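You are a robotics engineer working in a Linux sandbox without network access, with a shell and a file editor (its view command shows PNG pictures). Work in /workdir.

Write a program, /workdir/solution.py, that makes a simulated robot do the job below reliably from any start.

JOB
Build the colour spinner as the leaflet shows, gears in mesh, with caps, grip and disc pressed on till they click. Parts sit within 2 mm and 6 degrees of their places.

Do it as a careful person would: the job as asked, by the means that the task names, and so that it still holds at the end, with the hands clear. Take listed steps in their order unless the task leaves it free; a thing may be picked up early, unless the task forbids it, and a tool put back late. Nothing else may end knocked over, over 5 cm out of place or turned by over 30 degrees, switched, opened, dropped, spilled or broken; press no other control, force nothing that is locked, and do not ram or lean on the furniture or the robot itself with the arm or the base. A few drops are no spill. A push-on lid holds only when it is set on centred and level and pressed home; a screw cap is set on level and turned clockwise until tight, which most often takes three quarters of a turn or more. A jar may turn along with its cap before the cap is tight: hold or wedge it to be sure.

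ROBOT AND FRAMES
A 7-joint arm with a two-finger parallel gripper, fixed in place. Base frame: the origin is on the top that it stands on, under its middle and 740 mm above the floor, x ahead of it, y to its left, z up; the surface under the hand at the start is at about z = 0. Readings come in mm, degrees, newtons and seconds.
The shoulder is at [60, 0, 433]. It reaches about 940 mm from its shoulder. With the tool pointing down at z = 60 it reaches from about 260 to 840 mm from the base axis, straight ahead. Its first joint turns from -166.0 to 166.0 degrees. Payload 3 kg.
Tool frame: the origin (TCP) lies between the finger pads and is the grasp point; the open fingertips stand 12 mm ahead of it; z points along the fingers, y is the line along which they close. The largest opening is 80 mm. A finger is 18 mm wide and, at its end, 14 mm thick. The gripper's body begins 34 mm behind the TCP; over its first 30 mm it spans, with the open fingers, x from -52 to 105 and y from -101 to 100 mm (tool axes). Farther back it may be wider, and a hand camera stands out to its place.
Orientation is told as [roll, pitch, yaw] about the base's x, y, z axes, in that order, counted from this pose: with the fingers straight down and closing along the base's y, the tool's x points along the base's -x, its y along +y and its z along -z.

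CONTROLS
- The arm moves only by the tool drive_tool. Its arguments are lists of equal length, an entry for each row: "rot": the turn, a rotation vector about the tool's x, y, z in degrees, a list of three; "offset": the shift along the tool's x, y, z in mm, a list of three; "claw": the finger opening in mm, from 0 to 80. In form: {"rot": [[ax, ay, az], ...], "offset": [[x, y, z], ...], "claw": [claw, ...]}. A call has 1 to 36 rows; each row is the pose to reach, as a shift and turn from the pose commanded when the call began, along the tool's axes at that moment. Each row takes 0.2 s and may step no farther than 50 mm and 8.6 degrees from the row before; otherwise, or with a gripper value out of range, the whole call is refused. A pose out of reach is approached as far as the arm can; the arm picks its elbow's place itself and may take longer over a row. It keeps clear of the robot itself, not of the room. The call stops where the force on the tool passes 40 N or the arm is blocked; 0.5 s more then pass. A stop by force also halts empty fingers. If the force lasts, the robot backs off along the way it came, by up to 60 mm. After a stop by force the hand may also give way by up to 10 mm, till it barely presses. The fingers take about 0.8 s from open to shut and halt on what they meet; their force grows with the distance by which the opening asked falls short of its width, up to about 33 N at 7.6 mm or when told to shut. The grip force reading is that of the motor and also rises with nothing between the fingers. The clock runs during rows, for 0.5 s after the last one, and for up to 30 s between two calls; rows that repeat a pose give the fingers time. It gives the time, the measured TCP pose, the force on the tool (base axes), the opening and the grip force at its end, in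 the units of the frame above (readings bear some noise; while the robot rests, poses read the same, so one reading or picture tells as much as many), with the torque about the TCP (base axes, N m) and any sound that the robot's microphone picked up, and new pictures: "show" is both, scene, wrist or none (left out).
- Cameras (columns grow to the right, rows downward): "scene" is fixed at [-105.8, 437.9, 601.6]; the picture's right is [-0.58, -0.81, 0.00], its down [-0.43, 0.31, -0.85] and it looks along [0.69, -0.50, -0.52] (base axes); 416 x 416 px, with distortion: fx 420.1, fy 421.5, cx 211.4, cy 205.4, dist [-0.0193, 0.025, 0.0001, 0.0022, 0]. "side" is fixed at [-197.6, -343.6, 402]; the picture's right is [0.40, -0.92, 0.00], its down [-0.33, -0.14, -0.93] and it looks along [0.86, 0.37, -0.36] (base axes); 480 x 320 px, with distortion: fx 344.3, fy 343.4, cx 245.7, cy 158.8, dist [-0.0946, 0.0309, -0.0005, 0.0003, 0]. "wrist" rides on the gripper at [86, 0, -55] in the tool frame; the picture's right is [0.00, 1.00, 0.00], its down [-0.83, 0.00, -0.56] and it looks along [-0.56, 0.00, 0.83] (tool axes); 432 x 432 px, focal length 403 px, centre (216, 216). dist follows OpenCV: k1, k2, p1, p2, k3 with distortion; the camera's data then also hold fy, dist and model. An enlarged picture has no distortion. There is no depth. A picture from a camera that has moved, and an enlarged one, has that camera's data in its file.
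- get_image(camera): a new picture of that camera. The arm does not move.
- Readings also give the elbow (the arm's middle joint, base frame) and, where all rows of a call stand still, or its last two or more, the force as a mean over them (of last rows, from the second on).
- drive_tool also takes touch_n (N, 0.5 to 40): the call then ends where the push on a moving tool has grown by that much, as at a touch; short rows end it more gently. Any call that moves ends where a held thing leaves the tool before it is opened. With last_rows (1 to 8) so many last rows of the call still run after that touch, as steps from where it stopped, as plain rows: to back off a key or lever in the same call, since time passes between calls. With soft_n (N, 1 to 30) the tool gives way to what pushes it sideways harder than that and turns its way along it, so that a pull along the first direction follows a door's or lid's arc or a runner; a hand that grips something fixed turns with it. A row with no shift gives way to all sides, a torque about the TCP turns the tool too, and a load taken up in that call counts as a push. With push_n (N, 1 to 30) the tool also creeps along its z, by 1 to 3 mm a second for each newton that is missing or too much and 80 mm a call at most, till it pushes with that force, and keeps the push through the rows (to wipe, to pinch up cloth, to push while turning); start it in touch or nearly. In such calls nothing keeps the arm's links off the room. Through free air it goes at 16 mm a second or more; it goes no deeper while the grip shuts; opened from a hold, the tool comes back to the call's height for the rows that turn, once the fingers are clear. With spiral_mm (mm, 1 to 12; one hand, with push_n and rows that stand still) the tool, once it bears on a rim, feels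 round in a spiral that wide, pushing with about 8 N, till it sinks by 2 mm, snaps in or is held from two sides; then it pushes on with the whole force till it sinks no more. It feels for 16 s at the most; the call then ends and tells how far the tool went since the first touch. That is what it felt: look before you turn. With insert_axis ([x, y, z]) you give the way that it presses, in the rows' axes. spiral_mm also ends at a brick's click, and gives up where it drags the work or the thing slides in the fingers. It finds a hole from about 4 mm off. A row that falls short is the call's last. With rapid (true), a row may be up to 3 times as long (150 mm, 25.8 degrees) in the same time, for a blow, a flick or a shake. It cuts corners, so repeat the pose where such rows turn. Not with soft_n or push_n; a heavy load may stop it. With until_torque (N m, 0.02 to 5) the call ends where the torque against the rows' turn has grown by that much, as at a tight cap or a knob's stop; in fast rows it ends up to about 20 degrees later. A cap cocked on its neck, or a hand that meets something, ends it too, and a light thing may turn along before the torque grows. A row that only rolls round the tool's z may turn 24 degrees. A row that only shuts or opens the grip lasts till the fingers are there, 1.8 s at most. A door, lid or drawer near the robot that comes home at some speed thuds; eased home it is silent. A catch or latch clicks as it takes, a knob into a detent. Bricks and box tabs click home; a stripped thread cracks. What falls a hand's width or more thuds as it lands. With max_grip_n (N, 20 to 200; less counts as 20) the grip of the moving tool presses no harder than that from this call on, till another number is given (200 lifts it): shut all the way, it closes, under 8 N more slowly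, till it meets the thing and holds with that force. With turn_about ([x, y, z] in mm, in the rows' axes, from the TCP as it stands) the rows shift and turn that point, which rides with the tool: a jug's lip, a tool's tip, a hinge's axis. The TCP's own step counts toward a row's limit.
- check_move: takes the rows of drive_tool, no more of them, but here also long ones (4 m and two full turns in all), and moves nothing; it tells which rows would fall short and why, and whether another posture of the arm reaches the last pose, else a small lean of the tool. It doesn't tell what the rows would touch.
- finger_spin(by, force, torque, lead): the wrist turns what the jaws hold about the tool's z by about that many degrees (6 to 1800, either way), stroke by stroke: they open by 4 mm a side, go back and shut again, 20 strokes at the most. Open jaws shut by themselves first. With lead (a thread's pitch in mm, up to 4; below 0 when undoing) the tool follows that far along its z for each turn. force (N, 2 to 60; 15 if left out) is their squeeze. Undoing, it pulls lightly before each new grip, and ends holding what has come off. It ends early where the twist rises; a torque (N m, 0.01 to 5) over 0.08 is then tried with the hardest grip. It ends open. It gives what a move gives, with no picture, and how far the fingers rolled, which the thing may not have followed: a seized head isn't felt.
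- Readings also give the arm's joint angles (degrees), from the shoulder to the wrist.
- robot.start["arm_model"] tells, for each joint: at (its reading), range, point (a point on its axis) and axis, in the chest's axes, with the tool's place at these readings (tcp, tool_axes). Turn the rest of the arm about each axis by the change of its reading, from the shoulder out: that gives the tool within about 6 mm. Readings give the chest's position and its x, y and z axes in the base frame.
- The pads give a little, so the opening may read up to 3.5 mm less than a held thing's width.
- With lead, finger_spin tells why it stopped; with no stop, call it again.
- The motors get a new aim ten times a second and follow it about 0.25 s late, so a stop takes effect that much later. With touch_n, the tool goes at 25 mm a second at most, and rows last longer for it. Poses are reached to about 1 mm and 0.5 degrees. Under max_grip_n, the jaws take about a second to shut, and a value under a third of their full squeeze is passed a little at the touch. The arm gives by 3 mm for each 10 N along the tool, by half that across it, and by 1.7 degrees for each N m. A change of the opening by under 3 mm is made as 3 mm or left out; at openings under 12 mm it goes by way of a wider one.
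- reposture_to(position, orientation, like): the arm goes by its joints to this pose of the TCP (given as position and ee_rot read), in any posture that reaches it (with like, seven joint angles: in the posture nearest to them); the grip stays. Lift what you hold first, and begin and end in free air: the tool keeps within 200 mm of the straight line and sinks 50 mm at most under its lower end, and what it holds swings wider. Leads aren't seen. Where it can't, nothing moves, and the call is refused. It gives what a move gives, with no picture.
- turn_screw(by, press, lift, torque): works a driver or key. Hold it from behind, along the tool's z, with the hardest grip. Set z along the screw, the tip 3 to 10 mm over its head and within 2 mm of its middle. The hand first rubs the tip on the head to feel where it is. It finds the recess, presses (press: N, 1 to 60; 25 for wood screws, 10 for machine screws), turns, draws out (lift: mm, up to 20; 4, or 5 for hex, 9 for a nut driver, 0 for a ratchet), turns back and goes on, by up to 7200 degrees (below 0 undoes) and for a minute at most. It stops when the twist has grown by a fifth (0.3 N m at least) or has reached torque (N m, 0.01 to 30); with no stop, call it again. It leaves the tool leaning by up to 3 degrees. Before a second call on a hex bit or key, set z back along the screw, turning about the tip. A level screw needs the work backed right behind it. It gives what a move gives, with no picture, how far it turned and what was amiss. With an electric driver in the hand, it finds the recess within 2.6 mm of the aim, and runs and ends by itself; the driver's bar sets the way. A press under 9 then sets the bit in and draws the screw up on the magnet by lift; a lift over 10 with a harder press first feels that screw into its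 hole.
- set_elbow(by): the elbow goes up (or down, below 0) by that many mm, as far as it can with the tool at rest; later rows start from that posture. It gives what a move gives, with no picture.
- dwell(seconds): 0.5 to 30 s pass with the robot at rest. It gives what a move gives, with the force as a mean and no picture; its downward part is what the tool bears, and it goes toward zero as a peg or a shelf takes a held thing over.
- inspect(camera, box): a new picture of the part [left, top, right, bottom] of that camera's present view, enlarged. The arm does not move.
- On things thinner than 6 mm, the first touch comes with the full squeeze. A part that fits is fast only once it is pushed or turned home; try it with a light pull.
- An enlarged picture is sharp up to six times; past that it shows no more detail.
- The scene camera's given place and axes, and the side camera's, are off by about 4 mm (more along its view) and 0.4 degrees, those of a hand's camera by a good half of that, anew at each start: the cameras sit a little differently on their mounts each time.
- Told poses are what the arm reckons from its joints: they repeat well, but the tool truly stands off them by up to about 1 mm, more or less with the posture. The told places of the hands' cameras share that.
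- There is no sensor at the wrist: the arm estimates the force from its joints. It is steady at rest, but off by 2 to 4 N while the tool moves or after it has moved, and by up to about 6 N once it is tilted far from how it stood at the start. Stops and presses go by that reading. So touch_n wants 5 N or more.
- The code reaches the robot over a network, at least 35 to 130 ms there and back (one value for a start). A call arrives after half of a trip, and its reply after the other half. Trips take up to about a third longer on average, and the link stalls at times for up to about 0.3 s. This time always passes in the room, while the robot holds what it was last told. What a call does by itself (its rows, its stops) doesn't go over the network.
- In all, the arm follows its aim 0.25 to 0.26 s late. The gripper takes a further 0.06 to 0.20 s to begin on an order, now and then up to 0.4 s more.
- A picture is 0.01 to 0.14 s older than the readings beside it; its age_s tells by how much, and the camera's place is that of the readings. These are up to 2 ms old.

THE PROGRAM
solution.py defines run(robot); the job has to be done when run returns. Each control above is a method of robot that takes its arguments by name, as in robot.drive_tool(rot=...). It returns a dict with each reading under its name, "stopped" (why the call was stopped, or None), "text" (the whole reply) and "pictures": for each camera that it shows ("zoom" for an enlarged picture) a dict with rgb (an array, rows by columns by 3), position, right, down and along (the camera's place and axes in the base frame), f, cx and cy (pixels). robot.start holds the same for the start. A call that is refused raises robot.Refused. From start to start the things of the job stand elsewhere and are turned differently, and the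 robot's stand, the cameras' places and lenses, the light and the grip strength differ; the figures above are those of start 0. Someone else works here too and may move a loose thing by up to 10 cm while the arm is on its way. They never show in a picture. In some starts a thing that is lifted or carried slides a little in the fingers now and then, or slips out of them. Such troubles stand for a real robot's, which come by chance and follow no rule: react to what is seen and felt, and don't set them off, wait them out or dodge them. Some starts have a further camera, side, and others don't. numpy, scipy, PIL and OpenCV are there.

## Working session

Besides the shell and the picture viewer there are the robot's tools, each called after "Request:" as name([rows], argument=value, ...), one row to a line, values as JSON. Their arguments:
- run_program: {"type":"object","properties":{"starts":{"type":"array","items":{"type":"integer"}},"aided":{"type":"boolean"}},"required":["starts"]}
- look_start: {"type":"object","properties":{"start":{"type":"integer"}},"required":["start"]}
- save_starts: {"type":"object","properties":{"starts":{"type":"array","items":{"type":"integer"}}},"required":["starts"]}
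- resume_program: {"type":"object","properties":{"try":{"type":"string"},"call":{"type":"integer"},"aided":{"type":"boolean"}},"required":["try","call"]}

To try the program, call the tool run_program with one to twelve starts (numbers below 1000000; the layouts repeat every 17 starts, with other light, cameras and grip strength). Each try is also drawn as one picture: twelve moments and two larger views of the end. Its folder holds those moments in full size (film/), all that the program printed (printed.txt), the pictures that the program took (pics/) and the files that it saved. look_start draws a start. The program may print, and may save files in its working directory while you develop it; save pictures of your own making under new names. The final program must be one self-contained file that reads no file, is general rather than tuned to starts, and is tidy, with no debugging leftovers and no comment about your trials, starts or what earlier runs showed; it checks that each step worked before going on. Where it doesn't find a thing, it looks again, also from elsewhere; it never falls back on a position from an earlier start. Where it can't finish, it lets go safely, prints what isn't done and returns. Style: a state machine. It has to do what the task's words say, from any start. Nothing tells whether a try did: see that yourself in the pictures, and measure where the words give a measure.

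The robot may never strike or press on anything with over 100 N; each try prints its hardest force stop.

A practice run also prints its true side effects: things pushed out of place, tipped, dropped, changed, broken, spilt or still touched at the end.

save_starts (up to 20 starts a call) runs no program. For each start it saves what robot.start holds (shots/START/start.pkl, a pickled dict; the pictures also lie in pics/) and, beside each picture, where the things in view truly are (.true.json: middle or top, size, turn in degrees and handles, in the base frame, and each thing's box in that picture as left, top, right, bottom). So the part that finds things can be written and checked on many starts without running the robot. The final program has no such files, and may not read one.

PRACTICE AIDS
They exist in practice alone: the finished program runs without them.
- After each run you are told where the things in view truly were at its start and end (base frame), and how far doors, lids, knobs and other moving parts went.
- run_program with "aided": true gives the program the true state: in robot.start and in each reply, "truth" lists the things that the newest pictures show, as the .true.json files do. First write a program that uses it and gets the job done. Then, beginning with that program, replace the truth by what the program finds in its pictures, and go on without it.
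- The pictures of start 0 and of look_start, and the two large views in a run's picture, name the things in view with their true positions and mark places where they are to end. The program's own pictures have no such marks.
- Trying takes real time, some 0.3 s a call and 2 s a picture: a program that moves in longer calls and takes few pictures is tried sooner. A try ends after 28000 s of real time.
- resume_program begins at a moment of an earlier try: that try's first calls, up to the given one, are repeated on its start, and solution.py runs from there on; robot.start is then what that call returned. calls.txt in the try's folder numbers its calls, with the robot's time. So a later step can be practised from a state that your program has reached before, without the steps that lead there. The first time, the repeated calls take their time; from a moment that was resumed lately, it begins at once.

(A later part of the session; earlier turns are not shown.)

```bash
cd /workdir && cat src/c_kit.py src/d_view.py
```

```text
# ---------------------------------------------------------------- the kit, in the plate's frame

TABLE = (np.array([-900.0, -900.0, -50.0]), np.array([900.0, 900.0, 0.0]))
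BOARD = (np.array([-330.0, -140.0, 0.0]), np.array([330.0, 60.0, 12.0]))
# Parts are not pushed beyond these bounds, which keep them off the table's edges.
SAFE_GROUND = (np.array([-320.0, -170.0]), np.array([320.0, 130.0]))
PLATE = (np.array([-85.0, -38.0, 12.0]), np.array([85.0, 38.0, 22.0]))
BOARD_TOP, PLATE_TOP = BOARD[1][2], PLATE[1][2]
AXLES = {'A': (-51.68, 61.6), 'B': (-17.23, 59.0), 'C': (17.23, 69.0), 'D': (51.68, 79.0)}
PEGS = [(-260, 10), (-160, 10), (160, 10), (260, 10), (-235, -95), (-180, -95), (-110, -95), (195, -95)]
# The white bar and the letters A to D on the plate: middle, half size and area.
MARKS = [((-78.9, 0.0), (4.0, 20.5), 328.0), ((-51.85, -32.35), (4.5, 4.5), 45.0), ((-17.55, -32.05), (4.5, 4.5), 52.0),
         ((16.6, -32.05), (4.5, 4.5), 33.0), ((51.35, -32.05), (4.5, 4.5), 44.0)]
PLATE_DARKNESS = 0.55
CRANK_RADIUS = 17.3
LEAFLET_WIDTH, LEAFLET_LENGTH, LEAFLET_LEAN = 420.0, 300.0, 27.0


@dataclass(frozen=True)
class Tier:
    """A round section of a part. Teeth are their count, tip radius and phase; a taper is its width and length."""
    bottom: float
    top: float
    radius: float
    teeth: tuple = None
    taper: tuple = (0.25, 0.25)
    x: float = 0.0

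    @property
    def outer(self):
        return self.teeth[1] if self.teeth else self.radius


@dataclass
class Piece:
    """A convex piece of a part. Its level orders the drawing; a flat piece faces up (1) or down (-1)."""
    corners: np.ndarray
    level: float
    facing: int = 0
    hole: bool = False


class Shape:
    """A part's form: convex pieces for drawing its outline, and rods and balls for distance checks.

    The pads may hold it between the two heights of held_at. Lying, it has the tilt and middle height of lies.
    """

    def __init__(self, tiers, held_at, through=False, rings=(), bore=3.2, lies=None):
        self.tiers, self.held_at, self.lies = tiers, held_at, lies
        self.height = max(tier.top for tier in tiers)
        self.radius = max(tier.outer for tier in tiers)
        self.middle = Z * self.height / 2
        self.grasp_point = Z * max(held_at[1] - 7, np.mean(held_at))
        self.size = float(np.hypot(self.radius, self.height / 2))
        self.weight_height = np.average([(tier.bottom + tier.top) / 2 for tier in tiers],
                                        weights=[(tier.top - tier.bottom) * tier.radius ** 2 for tier in tiers])
        self.reversible = through and len(tiers) == 1
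        self.cranked = any(tier.x for tier in tiers)
        counts = [tier.teeth[0] for tier in tiers if tier.teeth]
        self.pitch = 360 / max(counts) if counts else None
        self.period = 360 if self.cranked or not counts else 360 / np.gcd.reduce(counts)
        face = max(tier.top for tier in tiers if not tier.x)
        self.pieces = [piece for tier in tiers for piece in self.pieces_of(tier)]
        self.pieces += [Piece(ring(radius, face), face + 1 / radius, 1) for radius in rings]
        self.pieces += [Piece(ring(bore, 0.8), -1, -1, True)] + [Piece(ring(bore, face - 1), face + 1, 1, True)] * through
        self.balls = as_balls(np.vstack([ring(tier.outer, z, 24, tier.x) for tier in tiers
                                         for z in np.linspace(tier.bottom, tier.top, 3)]), 0)

    @staticmethod
    def pieces_of(tier):
        level = (tier.bottom + tier.top) / 2
        face = ring(tier.radius - tier.taper[0], tier.top, x=tier.x)
        foot = ring(tier.radius - 0.25, tier.bottom, x=tier.x)
        wall = [ring(tier.radius, z, x=tier.x) for z in (tier.bottom + 0.25, tier.top - tier.taper[1])]
        pieces = [Piece(np.vstack([face, foot] + wall), level), Piece(face, level + 0.05, 1), Piece(foot, level - 0.05, -1)]
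        if tier.teeth:
            count, tip, phase = tier.teeth
            tooth = [(radius, side * width, z) for radius, width in ((tier.radius, 1.3), (tip, 0.3))
                     for side in (-1, 1) for z in (tier.bottom + width, tier.top - width)]
            tooth = np.array(tooth + [(tier.radius, 0, tier.bottom), (tier.radius, 0, tier.top)])
            pieces += [Piece(tooth @ turn(Z * (phase + 360 * n / count)).T, level) for n in range(count)]
        return pieces

    def held_tier(self):
        return next(tier for tier in self.tiers if tier.top >= self.held_at[1])

    def solids(self, frame):
        return [Solid.rod(frame, tier.outer, tier.bottom, tier.top, tier.x) for tier in self.tiers]


def spacer(length):
    return Shape([Tier(0, length, 7.95)], (max(2, length - 11), length), True, (4.0,), lies=(90, 8))


SHARP = (0.0, 0.0)
WHEEL = Tier(0, 8.1, 21.05, (24, 25.7, 7.5), SHARP)
SMALL_TEETH = (10, 11.7, 0.0)
PINION = Shape([Tier(0, 7.8, 15.1), Tier(7.8, 19.2, 7.4, SMALL_TEETH, SHARP), Tier(19.2, 43.3, 7.2),
                Tier(43.3, 51, 4.8, taper=(0.6, 0.6))], (24, 43), lies=(102, 11))
DOUBLE_GEAR = Shape([WHEEL, Tier(8.1, 19.1, 7.4, SMALL_TEETH, SHARP)], (10, 19), True, (4.1,))
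CRANK_GEAR = Shape([WHEEL, Tier(8.1, 19.3, 9), Tier(8.1, 9.6, 4.25, x=CRANK_RADIUS),
                    Tier(9.6, 25.1, 2.95, taper=(0.9, 0.9), x=CRANK_RADIUS)], (10, 19), True, (4.1,))
CAP = Shape([Tier(0, 12.6, 6.9, taper=(0.3, 1.1))], (2, 12), lies=(90, 7))
GRIP = Shape([Tier(0, 22.7, 7.25, taper=(1.0, 2.8))], (2, 20), lies=(90, 7.5))
DISC = Shape([Tier(0, 10.9, 26.1)], (2, 10.9), rings=(23.9, 4.1), bore=5.3)


@dataclass(frozen=True)
class Kind:
    """A kind of part. Its colour is a hue and a least saturation of log(red / green), log(blue / green), or a word."""
    name: str
    shape: Shape
    colour: object
    count: int = 1


WHITE_PINION = Kind('tall pinion', PINION, 'white')
SHORT_SPACER = Kind('short spacer', spacer(10), (221, 0.55))
MEDIUM_SPACER = Kind('medium spacer', spacer(20), (-52, 0.7))
LONG_SPACER = Kind('long spacer', spacer(30), (57, 0.35))
BLUE_GEAR = Kind('blue gear', DOUBLE_GEAR, (130, 0.3))
YELLOW_GEAR = Kind('yellow gear', DOUBLE_GEAR, (-80, 0.75))
RED_GEAR = Kind('crank gear', CRANK_GEAR, (-7, 0.35))
GOLD_CAP = Kind('axle cap', CAP, (-80, 0.65), 3)
BLACK_GRIP = Kind('crank grip', GRIP, 'black')
COLOUR_DISC = Kind('colour disc', DISC, 'rainbow')
AXLE_TIP = Kind('axle tip', Shape([Tier(0, 0.9, 3.0, taper=(0.9, 0.9))], (0, 0.9)), 'white')
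KINDS = [COLOUR_DISC, BLUE_GEAR, YELLOW_GEAR, RED_GEAR, WHITE_PINION, LONG_SPACER, SHORT_SPACER, MEDIUM_SPACER,
         BLACK_GRIP, GOLD_CAP]


@dataclass(frozen=True)
class Step:
    """A step of the leaflet: the part, its axle and the height of its foot. The mate is a part that is there already."""
    kind: Kind
    axle: str
    height: float
    mate: Kind = None
    clicks: bool = False

    @property
    def meshes(self):
        return bool(self.mate) and not self.clicks

    def __str__(self):
        return f'{self.kind.name} on ' + (f'the {self.mate.name}' if self.mate and self.clicks else f'axle {self.axle}')


STEPS = [Step(WHITE_PINION, 'A', 22),
         Step(SHORT_SPACER, 'B', 22), Step(BLUE_GEAR, 'B', 32, WHITE_PINION),
         Step(MEDIUM_SPACER, 'C', 22), Step(YELLOW_GEAR, 'C', 42, BLUE_GEAR),
         Step(LONG_SPACER, 'D', 22), Step(RED_GEAR, 'D', 52, YELLOW_GEAR),
         Step(GOLD_CAP, 'B', 52, clicks=True), Step(GOLD_CAP, 'C', 61.7, clicks=True), Step(GOLD_CAP, 'D', 71.7, clicks=True),
         Step(BLACK_GRIP, 'D', 63.2, RED_GEAR, True), Step(COLOUR_DISC, 'A', 66, WHITE_PINION, True)]


# ---------------------------------------------------------------- pictures

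def blurred(image, sigma):
    return cv2.GaussianBlur(image, (0, 0), sigma)


def sample(image, pixels, outside=None):
    pixels = pixels.astype(np.float32)
    border = dict(borderMode=cv2.BORDER_REPLICATE) if outside is None else dict(borderValue=(outside,) * 3)
    return cv2.remap(image, pixels[..., 0], pixels[..., 1], cv2.INTER_LINEAR, **border)


def grid(frame, low, high, spacing, z):
    """Points on a level of a frame, as the rows (y) and columns (x) of a picture."""
    xs, ys = np.meshgrid(*[np.arange(a, b + spacing / 2, spacing) for a, b in zip(low, high)])
    return apply(frame, np.stack([xs, ys, np.full_like(xs, z)], -1))


class Camera:
    """What is learnt about the wrist camera: its true seat on its mount and its colour balance."""

    def __init__(self):
        self.seat = np.eye(4)
        self.gains = np.ones(3, np.float32)


class View:
    """A picture of the wrist camera."""

    def __init__(self, picture, camera):
        left, _, right = np.linalg.svd(np.stack([picture[key] for key in ('right', 'down', 'along')], 1))
        self.told = pose(picture['position'], left @ right)
        self.camera, self.raw = camera, picture['rgb'].astype(np.float32)
        self.f, self.centre = picture['f'], np.array([picture['cx'], picture['cy']]) - 0.5
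        self.size = np.array(self.raw.shape[1::-1])

    @property
    def frame(self):
        return self.told @ self.camera.seat

    @property
    def eye(self):
        return self.frame[:3, 3]

    @property
    def rgb(self):
        return self.raw * self.camera.gains

    def project(self, points):
        local = apply(inverse(self.frame), points)
        return self.centre + self.f * local[..., :2] / np.maximum(local[..., 2:], 1)

    def ray(self, pixels):
        return np.insert((np.asarray(pixels, float) - self.centre) / self.f, 2, 1, -1) @ self.frame[:3, :3].T

    def ground(self, pixels, z):
        ray = self.ray(pixels)
        return self.eye + ray * (z - self.eye[2]) / np.minimum(ray[..., 2:], -0.05)

    def scale(self, point):
        """Pixels per mm at a point."""
        return self.f / apply(inverse(self.frame), point)[2]

    def shows(self, pixels, margin=0):
        return ((pixels >= margin) & (pixels <= self.size - 1 - margin)).all(-1)

    def hidden(self, points, solids):
        """Which points lie behind one of the solids."""
        points = np.asarray(points, float)
        result = np.zeros(len(points), bool)
        ways = self.eye - points
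        lengths = np.linalg.norm(ways, axis=1, keepdims=True)
        ways /= lengths
        for solid in solids:
            along = ((solid.middle - points) * ways).sum(1)
            near = ~result & (np.linalg.norm(points + along[:, None] * ways - solid.middle, axis=1) < solid.reach)
            first, last = (np.clip(along[near] + side * solid.reach, 1.0, lengths[near, 0]) for side in (-1, 1))
            steps = np.linspace(first, last, 31).T
            result[near] = solid.distance(points[near, None] + steps[..., None] * ways[near, None]).min(1, initial=1) < 0
        return result


def likeness(rgb, colour, grey=100.0):
    """How much each pixel looks like a part of that colour: above 0 where it does. Grey is the board's brightness."""
    logs = np.log((rgb + 8) / np.float32(grey + 8))
    red, blue = logs[..., 0] - logs[..., 1], logs[..., 2] - logs[..., 1]
    tint = 2 * np.maximum(np.hypot(red, blue) - 0.12, 0)
    if colour == 'white':
        return logs[..., 2] - tint
    if colour == 'black':
        return -logs.max(-1) - tint - 0.3
    if colour == 'rainbow':
        return logs.max(-1)
    hue, least = colour
    cos, sin = np.cos(np.radians(hue)), np.sin(np.radians(hue))
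    along, across = red * cos + blue * sin, np.abs(blue * cos - red * sin)
    return np.clip(along - least - 3 * np.maximum(across - 0.15 * along, 0), -0.5, 0.5)


# ---------------------------------------------------------------- the plate

def find_plate(view):
    """The plate's frame by its dark top and white marks, and how well they match (up to 1)."""
    spacing = 2.0
    points = grid(np.eye(4), (-96, -48), (96, 48), spacing / 4, 0)[..., :2]
    template = np.where((np.abs(points) < PLATE[1][:2]).all(-1), 0.0, 0.3)
    for middle, half, area in MARKS:
        template[(np.abs(points - middle) < half).all(-1)] = 1.2 * area / (4 * half[0] * half[1])
    template = cv2.resize(template.astype(np.float32), (97, 49), interpolation=cv2.INTER_AREA)
    bright = blurred(np.log(view.rgb.min(-1) + 8), 0.8)
    centre = view.ground(view.size / 2, PLATE_TOP) * (1, 1, 0)
    best = (0.0, None)
    for yaw in np.arange(0, 360, 3):
        points = grid(pose(centre, turn(Z * yaw)), (-340, -340), (340, 340), spacing, PLATE_TOP)
        pixels = view.project(points)
        scores = cv2.matchTemplate(sample(bright, pixels), template, cv2.TM_CCOEFF_NORMED)
        rows, columns = scores.shape
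        inside = view.shows(pixels)
        scores *= inside[24:24 + rows, 4:4 + columns] & inside[24:24 + rows, 92:92 + columns]
        _, score, _, (column, row) = cv2.minMaxLoc(scores)
        if score > best[0]:
            best = (score, pose(points[row + 24, column + 48] * (1, 1, 0), turn(Z * yaw)))
    return best


def see_marks(view, plate, slack, blockers=()):
    """The marks that the picture shows whole near where they should be: their places on the plate, and their pixels."""
    bright = np.log(view.rgb.min(-1) + 8)
    found = []
    for middle, half, area in MARKS:
        middle, reach = np.array(middle), np.array(half) + slack + 1
        points = grid(plate, middle - reach, middle + reach, 0.2, PLATE_TOP)
        pixels = view.project(points)
        patch = np.exp(sample(bright, pixels))
        low, high = np.percentile(patch, (20, 99.5))
        count, labels, stats, _ = cv2.connectedComponentsWithStats((patch > (low + high) / 2).astype(np.uint8))
        if count < 2 or high < 1.4 * low:
            continue
        misfits = np.abs(np.log(stats[1:, 4] * 0.04 / area))
        blob = labels == 1 + misfits.argmin()
        whole = view.shows(pixels[blob], 2).all() and not view.hidden(points[blob][::20], blockers).any()
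        if whole and misfits.min() < (0.08 if area > 100 else 0.3) and not blob[[0, -1]].any() and not blob[:, [0, -1]].any():
            found.append((np.r_[middle, PLATE_TOP], view.project(points[blob].mean(0))))
    return found


def adjust(sightings, plate, camera=None):
    """The plate's frame that best explains the marks seen, and the misfit. Given the camera, its seat is found too."""
    def residuals(values):
        frame = plate @ pose(values[:3], turn(Z * values[3]))
        if camera:
            camera.seat = pose(values[4:7], turn(values[7:]))
        errors = [(view.project(apply(frame, place)) - pixel) / view.scale(frame[:3, 3])
                  for view, marks in sightings for place, pixel in marks]
        priors = [frame[2, 3] / 1.0, *(values[4:7] / 2.5), *(values[7:] / 0.3)] if camera else [values[2] / 0.02]
        return np.r_[np.ravel(errors) / 0.3, priors]

    solution = least_squares(residuals, np.zeros(10 if camera else 4), loss='soft_l1', diff_step=None)
    misfit = 0.3 * float(np.percentile(np.abs(residuals(solution.x)[:-7 if camera else -1]), 80))
    return plate @ pose(solution.x[:3], turn(Z * solution.x[3])), misfit


def board_grey(view, plate):
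    """The colour of the board as the picture has it."""
    pixels = view.project(grid(plate, BOARD[0][:2] + 8, BOARD[1][:2] - 8, 4, BOARD_TOP))
    return np.median(sample(view.raw, pixels)[view.shows(pixels)], axis=0)
```

```bash
cd /workdir && cat src/g_plan.py
```

```text
# ---------------------------------------------------------------- the workplace, and plans for the hand in it

HOVER = 55.0
SIGHTING_HEIGHT = 48.0
SIGHT_ROOM = 14.0
NUDGE = 36.0
MOST_LEAN = 60.0
MOST_FITTING_LEAN = 26.0
# What a plan costs more if the part has to be stood up first, or even laid down and then stood up.
STANDING_COST, LAYING_COST = 60.0, 200.0


@dataclass(eq=False)
class Thing:
    """A part, where it was last seen, and the step that it has been fitted for."""
    kind: Kind
    frame: np.ndarray
    quality: float = 1.0
    step: Step = None
    perched: bool = False
    clicked: bool = False

    @property
    def middle(self):
        return apply(self.frame, self.kind.shape.middle)


class Bench:
    """What is known of the workplace. Room that is not yet known to be free counts as taken."""

    def __init__(self):
        self.plate = self.board = self.leaflet = None
        self.things = []

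    def move_plate(self, frame):
        """The plate lies loose on the board, and takes along what sits on its axles."""
        change, self.plate = frame @ inverse(self.plate), frame
        for thing in self.things:
            if thing.step or thing.perched:
                thing.frame = change @ thing.frame

    def support(self, point, margin=0.0):
        """The height of the plate, the board or the table under a point."""
        for frame, (low, high) in ((self.plate, PLATE), (self.board, BOARD)):
            place = apply(inverse(frame), point)[:2]
            if ((place > low[:2] - margin) & (place < high[:2] + margin)).all():
                return self.board[2, 3] + high[2]
        return self.board[2, 3]

    def tall_solids(self):
        if self.plate is None:
            return STAND + [Solid.box(np.eye(4), (-1500, -1500, -50), (1500, 1500, 290))]
        foot, half = (self.board @ pose((0, 130, 0)), 450) if self.leaflet is None else (self.leaflet, LEAFLET_WIDTH / 2 + 8)
        leaning = foot @ pose(axes=turn(-X * LEAFLET_LEAN))
        return STAND + [Solid.box(leaning, (-half, -8, -20), (half, 100, LEAFLET_LENGTH + 8))]

    def obstacles(self, without=None):
        """All that stands on the table and the board."""
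        if self.plate is None:
            return self.tall_solids()
        return (self.tall_solids() + [Solid.box(self.plate, *PLATE)] + self.axles()
                + [Solid.rod(self.board, 3.5, BOARD_TOP, BOARD_TOP + 7, x, y) for x, y in PEGS] + self.parts(without))

    def solids(self, without=None):
        ground = [] if self.plate is None else [Solid.box(self.board, *box) for box in (TABLE, BOARD)]
        return ground + self.obstacles(without)

    def axles(self):
        return [Solid.rod(self.plate, 3, PLATE_TOP, top, x) for x, top in AXLES.values()]

    def parts(self, without=None):
        return [solid for thing in self.things if thing is not without for solid in thing.kind.shape.solids(thing.frame)]

    def loose(self, kind):
        return [thing for thing in self.things if thing.kind is kind and not thing.step]

    def missing(self, least_quality=0.0):
        return [kind for kind in KINDS
                if sum(thing.kind is kind and thing.quality > least_quality for thing in self.things) < kind.count]

    def note(self, new):
        """Notes a part. Of too many of a kind, the one that fitted its picture worst was a mistake."""
        self.things.append(new)
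        if sum(thing.kind is new.kind for thing in self.things) > new.kind.count:
            self.things.remove(min(self.loose(new.kind), key=lambda thing: thing.quality))

    def mate(self, step):
        return next(thing for thing in self.things if thing.kind is step.mate and thing.step)

    def seat(self, step):
        """The pose of the step's part when it is home, and the height of the tip of the axle or pin that takes it."""
        x, top = AXLES[step.axle]
        seat = self.plate @ pose((x, 0, step.height))
        if not (step.mate and step.clicks):
            return seat, self.plate[2, 3] + top
        mate = self.mate(step)
        pin = mate.kind.shape.tiers[-1]
        tip = apply(mate.frame, (pin.x, 0, pin.top))
        return pose((*tip[:2], seat[2, 3]), seat[:3, :3]), tip[2]

    def spins(self, step, spin):
        """The turns on its seat, from the plate's x, that suit the step's part: a gear's gaps must take its mate's teeth."""
        if not step.meshes:
            return spin + np.arange(0.0, 360, 6)
        (count, _, phase), (mate_count, _, mate_phase) = WHEEL.teeth, SMALL_TEETH
        mate_tooth = wrap(heading((inverse(self.plate) @ self.mate(step).frame)[:, 0]) + mate_phase, 360 / mate_count)
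        return 180 - mate_tooth * mate_count / count - phase + (np.arange(count) + 0.5) * 360 / count


@dataclass
class Plan:
    """A pose of the tool, the pose that it comes from, and the opening that clears the part.

    A final plan fits the part. One with a stroke pushes it.
    """
    cost: float
    tool: np.ndarray
    hover: np.ndarray = None
    opening: float = OPEN
    final: bool = False
    stroke: np.ndarray = None


def cheapest(options, check, enough=12):
    """Of options (cost, value), the plan that is cheapest with the cost that its check adds; None if none passes."""
    plans = []
    for cost, value in sorted(options, key=lambda option: option[0]):
        if any(cost >= plan.cost for plan in plans) or len(plans) >= enough:
            break
        plan = check(value)
        if plan:
            plans.append(replace(plan, cost=plan.cost + cost))
    return min(plans, key=lambda plan: plan.cost, default=None)


def lean_of(axes):
    return float(np.degrees(np.arccos(np.clip(-axes[2, 2], -1, 1))))


def lowest(frame, balls):
    return float((balls[:, :3] @ frame[2, :3] - balls[:, 3]).min() + frame[2, 3])


def by_its_ends(held):
    return abs(held[1, 2]) > 0.7


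def grip_width(shape, held=np.eye(4)):
    tier = shape.held_tier()
    if by_its_ends(held):
        return shape.height
    return 2 * tier.outer * (np.cos(np.pi / tier.teeth[0]) if tier.teeth else 1)


def most_standing_lean(shape):
    """The lean from which a part that is let go is sure to settle on its foot."""
    return 0.6 * np.degrees(np.arctan2(shape.tiers[0].outer, shape.weight_height))


def pinched(shape, held):
    """The pose in the hand that a part takes when the fingers close on it."""
    axis = held[:3, 2]
    point, kept = (shape.middle, Y) if by_its_ends(held) else (shape.grasp_point, X + Z)
    axes = turn(swing(axis, axis * kept)) @ held[:3, :3]
    return pose(apply(held, point) * (1, 0, 1) - axes @ point, axes)


def settled(shape, frame):
    """The pose in which a part comes to rest when it is let go on a level top."""
    level = lowest(frame, shape.balls)
    if frame[2, 2] > 0.5 or not shape.lies:
        return pose((*frame[:2, 3], level), turn(swing(frame[:3, 2], Z)) @ frame[:3, :3])
    lying = turn(Z * heading(frame[:3, 2])) @ turn(Y * shape.lies[0])
    return centred(shape, np.r_[apply(frame, shape.middle)[:2], level + shape.lies[1]], lying)


def resting(shape, held, lean):
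    """The tool's pose when the held part, leaning by that much, touches a level top at the origin."""
    righting = swing(DOWN @ held[:3, 2], Z)
    axes = turn(righting * (1 - lean / max(np.linalg.norm(righting), 1e-6))) @ DOWN
    part = pose(axes=axes) @ held
    return pose(-np.r_[apply(part, shape.middle * (lean > 60))[:2], lowest(part, shape.balls)], axes)


def least_lean(shape, held):
    """How nearly upright the hand can stand the held part on a level top."""
    for lean in np.arange(0.0, 120, 3):
        tool = resting(shape, held, lean)
        if lean_of(tool) < MOST_LEAN and lowest(tool, body_balls()) > 3:
            return lean
    return 180.0


class Planner:
    """Finds poses and paths in which the arm reaches and touches nothing."""

    def __init__(self, arm, bench):
        self.arm, self.bench = arm, bench
        self.failed = []

    def effort(self, frame, start=None):
        """The cost of turning the hand to a pose, which is high near the wrist's stops and near poses that have failed."""
        unwound = self.arm.kinematics.unwound
        (lean, yaw), (lean_now, yaw_now) = unwound(frame), unwound(self.arm.aim if start is None else start)
        return (0.04 * (abs(yaw - yaw_now) + np.linalg.norm(lean - lean_now))
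                + 0.4 * max(0, abs(yaw - self.arm.kinematics.easiest_yaw(frame)) - 135)
                + 60 * sum(distance_between(frame, bad) < 70 and turn_between(frame, bad) < 25 for bad in self.failed))

    def reaches(self, frame, easily=True):
        """Whether the arm takes a pose with its links clear. Unless that has to be easy, one at the edge of its reach passes."""
        joints = self.arm.kinematics.solve(frame)
        solids = self.bench.tall_solids()
        return not easily if joints is None else clearance(self.arm.kinematics.arm_balls(joints), [solids[0], solids[-1]]) > 8

    def room(self, frames, balls, solids, limit=8.0):
        for frame in frames:
            limit = clearance(moved_balls(frame, balls), solids, limit)
            if limit < 0:
                break
        return limit

    def margin(self, frames, opening, solids):
        """The hand's clearance over some poses; its body must keep farther off than its fingers."""
        body = self.room(frames, body_balls(), solids, 10.0) - 2
        return body if body < 0 else min(body, self.room(frames, finger_balls(round(opening)), solids))

    def leg(self, frame, height, balls, solids, easily):
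        """A free pose at that height or above to which the hand can rise, straight or away from the robot; else None."""
        rise = max(0.0, height - frame[2, 3])
        outward = unit((frame[:3, 3] - self.arm.kinematics.shoulder) * (1, 1, 0))
        least = min(2, self.room([frame], balls, solids) - 0.5)
        for share in (0, 0.5, 1, 1.5):
            top = shifted(frame, Z * rise + outward * share * max(rise, 20))
            if (self.room([top], balls, solids, 14) > 12 and self.room(self.arm.line(frame, top, 12), balls, solids) > least
                    and self.reaches(top, easily)):
                return top
        return None

    def route(self, goal, balls, solids):
        """A path that rises, crosses above everything and comes down; None if there is none."""
        start = self.arm.aim
        direct = self.arm.line(start, goal, 15)
        if distance_between(start, goal) < 45 and turn_between(start, goal) < 35 and self.room(direct, balls, solids) > 2:
            return self.arm.line(start, goal)
        unknown = Solid.box(np.eye(4), (-1500, -1500, -50), (1500, 1500, 55))
        for easily, height in product((True, False), (90, 110, 135, 165, 200, 250, 310, 390)):
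            first, last = (self.leg(frame, height, balls, solids, easily) for frame in (start, goal))
            across = [] if first is None or last is None else self.arm.arc(first, last)
            if (across and self.room(across, balls, solids + [unknown], 14) > 12
                    and all(self.reaches(frame, easily) for frame in across[2::3])):
                legs = [self.arm.line(a, b) if distance_between(a, b) > 1 else [] for a, b in ((start, first), (last, goal))]
                return legs[0] + across + legs[1]
        return None

    def sight_room(self, frame, target):
        """How far the line of sight from a pose to a target keeps off the stand and the leaflet."""
        line = as_balls(np.linspace(target, (frame @ CAMERA_MOUNT)[:3, 3], 60), 0)
        return SIGHT_ROOM if self.bench.plate is None else clearance(line, self.bench.tall_solids(), SIGHT_ROOM)

    def viewpoint(self, target, distance, yaws, slants, high=0.0):
        """A pose from which the camera sees a target that high above its picture's middle; first choices are preferred."""
        solids = self.bench.solids()

        def check(frame):
            sight = self.sight_room(frame, target)
            if sight > 2 and self.room([frame], hand_balls(OPEN), solids, 25) > 20 and self.reaches(frame):
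                return Plan(2 * (SIGHT_ROOM - sight), frame)
            return None

        options = []
        for yaw, slant in product(yaws, slants):
            axes = tool_axes(yaw, CAMERA_SLANT - high - slant)
            camera = pose(axes=axes) @ CAMERA_MOUNT @ pose(axes=turn(X * high))
            frame = pose(target - camera[:3, 3] - distance * camera[:3, 2], axes)
            options.append((abs(slant - slants[0]) + 0.05 * abs(wrap(yaw - yaws[0])) + self.effort(frame), frame))
        return cheapest(options, check)

    # -- taking a part

    def taking(self, thing, step):
        return self.grasp(thing, step) or self.end_grasp(thing) or self.nudge(thing)

    def grasp(self, thing, step, supposed=None):
        """A grasp from which the part can be fitted, or else stood up, or else laid down in a better place.

        For a supposed pose of the part, it is a plain grasp from which it can be stood up.
        """
        shape, frame = thing.kind.shape, thing.frame if supposed is None else supposed
        solids, obstacles, own = self.bench.solids(thing), self.bench.obstacles(thing), shape.solids(frame)
        tier, centre = shape.held_tier(), apply(frame, shape.grasp_point)
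        most_detour = np.inf if supposed is None else LAYING_COST
        if tier.teeth:
            spins = (np.arange(tier.teeth[0]) + 0.5) * 360 / tier.teeth[0] - 90
        else:
            spins = np.arange(0.0, 360, 10 if supposed is None else 180)
            if not shape.cranked:
                spins += heading(frame[:3, :3].T @ (Z if abs(frame[2, 2]) < 0.9 else -self.arm.aim[:3, 0]))
        options = []
        for skew, pitch in product((0, -10, 10, -20, 20) if supposed is None else [0], np.arange(-180.0, 180, 5)):
            slant = turn(X * skew) @ turn(Y * pitch) @ DOWN
            turns = frame[:3, :3] @ Rotation.from_euler('z', spins, degrees=True).as_matrix() @ slant
            turns = turns[(-turns[:, 2, 2] > np.cos(np.radians(MOST_LEAN))) & (np.abs(turns[:, 2, 1]) < 0.45)]
            detour = self.detour(shape, inverse(pose(shape.grasp_point, slant))) if len(turns) else np.inf
            options += [(detour + 2 * abs(skew) + 0.3 * lean_of(axes) + 40 * abs(axes[2, 1]) + self.effort(pose(centre, axes)),
                         (axes, skew, detour)) for axes in turns if detour < most_detour]

        def check(option):
            axes, skew, detour = option
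            nominal = pose(centre - 6 * axes[:, 2], axes)
            if self.room([nominal], body_balls(), solids) < -8 or not self.reaches(nominal):
                return None
            for spare in (14, 7):
                opening = 2 * tier.outer + spare + min(shape.height, 18) * np.sin(np.radians(abs(skew)))
                for shortfall, tool in self.pad_places(shape, frame, axes, opening, solids):
                    hover = tool @ pose(-Z * HOVER)
                    way = [tool, tool @ pose(-Z * 12), tool @ pose(-Z * 30), shifted(tool, Z * 8), hover]
                    if min(self.margin(way, opening, solids), self.margin(way[:3], opening, own)) < 0.8:
                        continue
                    if not (self.reaches(tool) and self.reaches(hover)):
                        return None
                    held = inverse(tool) @ frame
                    if detour < STANDING_COST:
                        fitting = self.fitting(thing, held, step, hover)
                        further = np.clip(fitting.cost - 12, 0, STANDING_COST) if fitting else STANDING_COST
                    else:
                        further = max(0, self.detour(shape, held) - detour)
                    tight = max(0, 6 - self.margin(way[:1], opening, obstacles))
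                    cost = shortfall + 3 * tight + (14 - spare) / 2 + further
                    return Plan(cost, tool, hover, opening) if detour + further < most_detour else None
            return None

        return cheapest(options, check, 12 if supposed is None else 1)

    @staticmethod
    def detour(shape, held):
        """The cost of getting a part that is held like this upright on its axle."""
        slant = lean_of(held)
        if slant <= MOST_FITTING_LEAN:
            return slant
        lean = least_lean(shape, held)
        if lean <= most_standing_lean(shape):
            return STANDING_COST + 40 * lean / most_standing_lean(shape)
        return LAYING_COST + 0.1 * abs(slant - 90) if shape.lies and lean < 115 else np.inf

    @staticmethod
    def pad_places(shape, frame, axes, opening, solids):
        """Poses with these axes, deep and shallow, that put much of the part's axis between the pads; with their costs."""
        (low, high), tier, centre = shape.held_at, shape.held_tier(), apply(frame, shape.grasp_point)
        line = apply(frame, np.outer(np.arange(max(low - 2, tier.bottom), high + 0.1, 0.5), Z))
        steps = np.array(list(product(np.arange(-9, 9.1), [0], np.arange(-14, 4.1))))
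        origins = centre + steps @ axes.T
        local = (line[None] - origins[:, None]) @ axes
        held = 0.5 * ((np.abs(local[..., 0]) < 8.2) & (np.abs(local[..., 2] - 3) < 8.2)).sum(1)
        corners = [(x, side * y, z) for x, z in ((-9, 4), (-9, 10), (-7, TIP), (0, TIP), (7, TIP), (9, 10), (9, 4))
                   for y in (grip_width(shape) / 2, opening / 2 + 7, opening / 2 + 14) for side in (-1, 1)]
        corners = origins[:, None] + np.array(corners) @ axes.T
        room = np.min([solid.distance(corners).min(1) for solid in solids if solid.distance(centre) < 70]
                      + [np.full(len(origins), 9.0)], axis=0)
        if axes[:, 2] @ frame[:3, 2] < -0.85:
            room = np.minimum(room, ((corners - frame[:3, 3]) @ frame[:3, 2]).min(1) - low + 1.8)
        off_centre = np.linalg.norm(np.cross(local[:, 0] - 3 * Z, axes.T @ frame[:3, 2]), axis=1)
        costs = (1.5 * np.maximum(min(14, held.max()) - held, 0) + 1.2 * off_centre + 8 * np.maximum(1.7 - room, 0)
                 + 0.2 * np.linalg.norm(steps + 3 * Z, axis=1))
        places = []
        for allowed in (room > 1, room > 3.5, (room > 1) & (steps[:, 2] < -7)):
            allowed = np.flatnonzero(allowed & (held >= 4.5))
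            if len(allowed):
                best = allowed[costs[allowed].argmin()]
                places.append((0.5 * costs[best], pose(origins[best], axes)))
        return places

    def end_grasp(self, thing):
        """A grasp by the ends of a lying part, which serves to lay it down elsewhere."""
        shape, solids = thing.kind.shape, self.bench.solids(thing)
        if len(shape.tiers) > 1 or abs(thing.frame[2, 2]) > 0.3:
            return None
        opening, level = round(shape.height + 10), lowest(thing.frame, shape.balls)

        def check(tool):
            hover = tool @ pose(-Z * HOVER)
            margin = self.margin([tool, tool @ pose(-Z * 20), shifted(tool, Z * 8), hover], opening, solids)
            return Plan(-3 * margin + 8, tool, hover, opening) if margin > 0.8 and self.reaches(tool) and self.reaches(hover) else None

        options = []
        for side, pitch, shift in product((90, -90), range(-40, 41, 10), (0, -3, 3, -5, 5)):
            tool = pose(thing.middle, tool_axes(heading(thing.frame[:3, 2]) + side, pitch)) @ pose(X * shift)
            tool = tool @ pose(Z * (level + 2.5 - lowest(tool, finger_balls(opening))) / tool[2, 2])
            options.append((abs(shift) + 0.3 * abs(pitch) + self.effort(tool), tool))
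        return cheapest(options, check)

    def nudge(self, thing):
        """A push with the shut fingers that moves a part, which they can't get round, to where there is more room."""
        bench, shape, fingers = self.bench, thing.kind.shape, finger_balls(0)
        solids, own, level = bench.solids(thing), shape.solids(thing.frame), lowest(thing.frame, shape.balls)

        def check(option):
            way, tool = option
            behind = (shifted(tool, -way * back) for back in range(8, 80, 2))
            tool = next(frame for frame in behind if self.room([frame, frame @ pose(-Z * 12)], fingers, own) > 2)
            stroke, hover = way * (NUDGE + 2), tool @ pose(-Z * HOVER)
            frames = [shifted(frame, stroke * share) for frame in (tool, tool @ pose(-Z * 20), hover) for share in (0, 0.5, 1)]
            margin = self.margin(frames, 0, solids)
            if margin < 1.2 or not all(map(self.reaches, (tool, hover, shifted(tool, stroke)))):
                return None
            return Plan(10 * max(0, 2.5 - margin) + 10 - self.room(frames, body_balls(), solids, 10), tool, hover, 0, stroke=stroke)

        options, least_room = [], min(0.5, self.room([shifted(thing.frame, 2 * Z)], shape.balls, solids) - 0.5)
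        for way in ring(1, 0, 24):
            end, frames = thing.middle + way * NUDGE, [shifted(thing.frame, way * NUDGE * share + 2 * Z) for share in (0.3, 0.6, 1)]
            place = apply(inverse(bench.board), end)[:2]
            safe = (place > SAFE_GROUND[0]).all() and (place < SAFE_GROUND[1]).all() and bench.support(end, -8) > level - 5
            if not safe or self.room(frames, shape.balls, solids) < least_room:
                continue
            crowding = (sum(max(0, 35 - solid.distance(end)) for solid in solids if solid.top > level + 5)
                        + sum(max(0, 130 - solid.distance(end + 70 * Z)) for solid in bench.tall_solids()))
            for yaw, pitch, aside in product(range(0, 360, 30), (0, 20, 40, -20, -35), (0, -6, 6, -12, 12)):
                tool = pose(thing.middle + np.cross(Z, way) * aside, tool_axes(yaw, pitch)) @ pose(-Z * 8)
                tool = shifted(tool, Z * (level + 2.5 - lowest(tool, fingers)))
                options.append((crowding + 1.5 * abs(aside) + 0.2 * abs(pitch) + self.effort(tool), (way, tool)))
        return cheapest(options, check)

    # -- putting a part

    def fitting(self, thing, held, step, start=None):
        """Brings the part, held at that pose in the hand, to its seat. A spacer may slide the last bit by itself."""
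        if lean_of(held) > MOST_FITTING_LEAN + 3:
            return None
        shape, solids = thing.kind.shape, self.bench.solids(thing)
        start = self.arm.aim if start is None else start
        seat, tip = self.bench.seat(step)
        width = grip_width(shape)
        spins = self.bench.spins(step, heading((inverse(seat) @ start @ held)[:, 0]))
        options = []
        for spin, short in product(spins, (0, 5, 10, 13) if shape.reversible else [0]):
            tool = shifted(spun(seat, spin), Z * short) @ inverse(held)
            pin_astray = max(0, abs(wrap(spin)) - 8) * shape.cranked
            options.append((self.effort(tool, start) + 3 * pin_astray + 0.6 * short, (tool, short)))

        def check(option):
            tool, short = option
            hover = shifted(tool, Z * (tip - seat[2, 3] - short)) @ pose((-0.3 * shape.radius, 0, -SIGHTING_HEIGHT))
            way = [tool, tool @ pose(-Z * 15), tool @ pose(-Z * HOVER)]
            margin = self.room(way[:1], finger_balls(round(width)), solids)
            margin = min(margin, self.margin(way, width + 8, solids)) if margin > 0.3 else margin
            if margin < 0.3 or not (self.reaches(tool) and self.reaches(hover)):
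                return None
            tight = max(0, 7 - self.room(way[:1], body_balls(), solids))
            return Plan(3 * tight + 10 * max(0, 1.8 - margin), tool, hover, width + 8, True)

        return cheapest(options, check)

    def free_spots(self, thing):
        """Spots of the board with room for the part, well apart from each other, with their costs."""
        plate = self.bench.board
        spots = grid(plate, BOARD[0][:2] + (90, 25), BOARD[1][:2] - (90, 25), 10, BOARD_TOP).reshape(-1, 3)
        room = np.min([solid.distance(spots + 5 * Z) for solid in self.bench.obstacles(thing)], axis=0) - thing.kind.shape.size
        costs = np.maximum(45 - room, 0) + 0.03 * (np.linalg.norm(spots - thing.middle, axis=1) + np.linalg.norm(spots - plate[:3, 3], axis=1))
        chosen = []
        for index in np.argsort(costs):
            if room[index] > 10 and len(chosen) < 8 and all(gap(spots[index], spot) > 35 for _, spot in chosen):
                chosen.append((costs[index], spots[index]))
        return chosen

    def setting_down(self, thing, held, step):
        """Stands the held part on a free spot of the board, or lays it down there such that it can be stood up."""
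        shape, solids, obstacles = thing.kind.shape, self.bench.solids(thing), self.bench.obstacles(thing)
        opening, spots = grip_width(shape, held) + 12, self.free_spots(thing)
        leans = [(40 * lean / most_standing_lean(shape), lean)
                 for lean in np.arange(0, min(most_standing_lean(shape), lean_of(held)) + 0.1, 3)]
        if shape.lies:
            leans += [(LAYING_COST + abs(extra), shape.lies[0] + extra) for extra in (0, -10, 10, 20)]
        options = []
        for lean_cost, lean in leans:
            rest = resting(shape, held, lean)
            drop = max(0, 1.2 - lowest(rest, finger_balls(round(opening))))
            if drop > 3 or lean_of(rest) > MOST_LEAN or lowest(rest, body_balls()) + drop < 3 - BOARD_TOP:
                continue
            for (spot_cost, spot), yaw in product(spots, heading(-self.arm.aim[:3, 0]) + np.arange(0, 360, 30)):
                tool = pose(spot + Z * drop, turn(Z * yaw)) @ rest
                options.append((lean_cost + spot_cost + 6 * drop + self.effort(tool), (tool, drop, lean)))

        def check(option):
            tool, drop, lean = option
            way, hover = [tool, tool @ pose(-Z * 20), tool @ pose(-Z * HOVER)], shifted(tool, Z * 45)
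            if self.margin(way, opening, solids) < 0.5 or not (self.reaches(tool) and self.reaches(hover)):
                return None
            if lean > 60 and not self.grasp(thing, step, settled(shape, shifted(tool, -Z * drop) @ held)):
                return None
            return Plan(2 * max(0, 10 - self.room(way, hand_balls(round(opening)), obstacles, 10)), tool, hover, opening)

        return cheapest(options, check)
```

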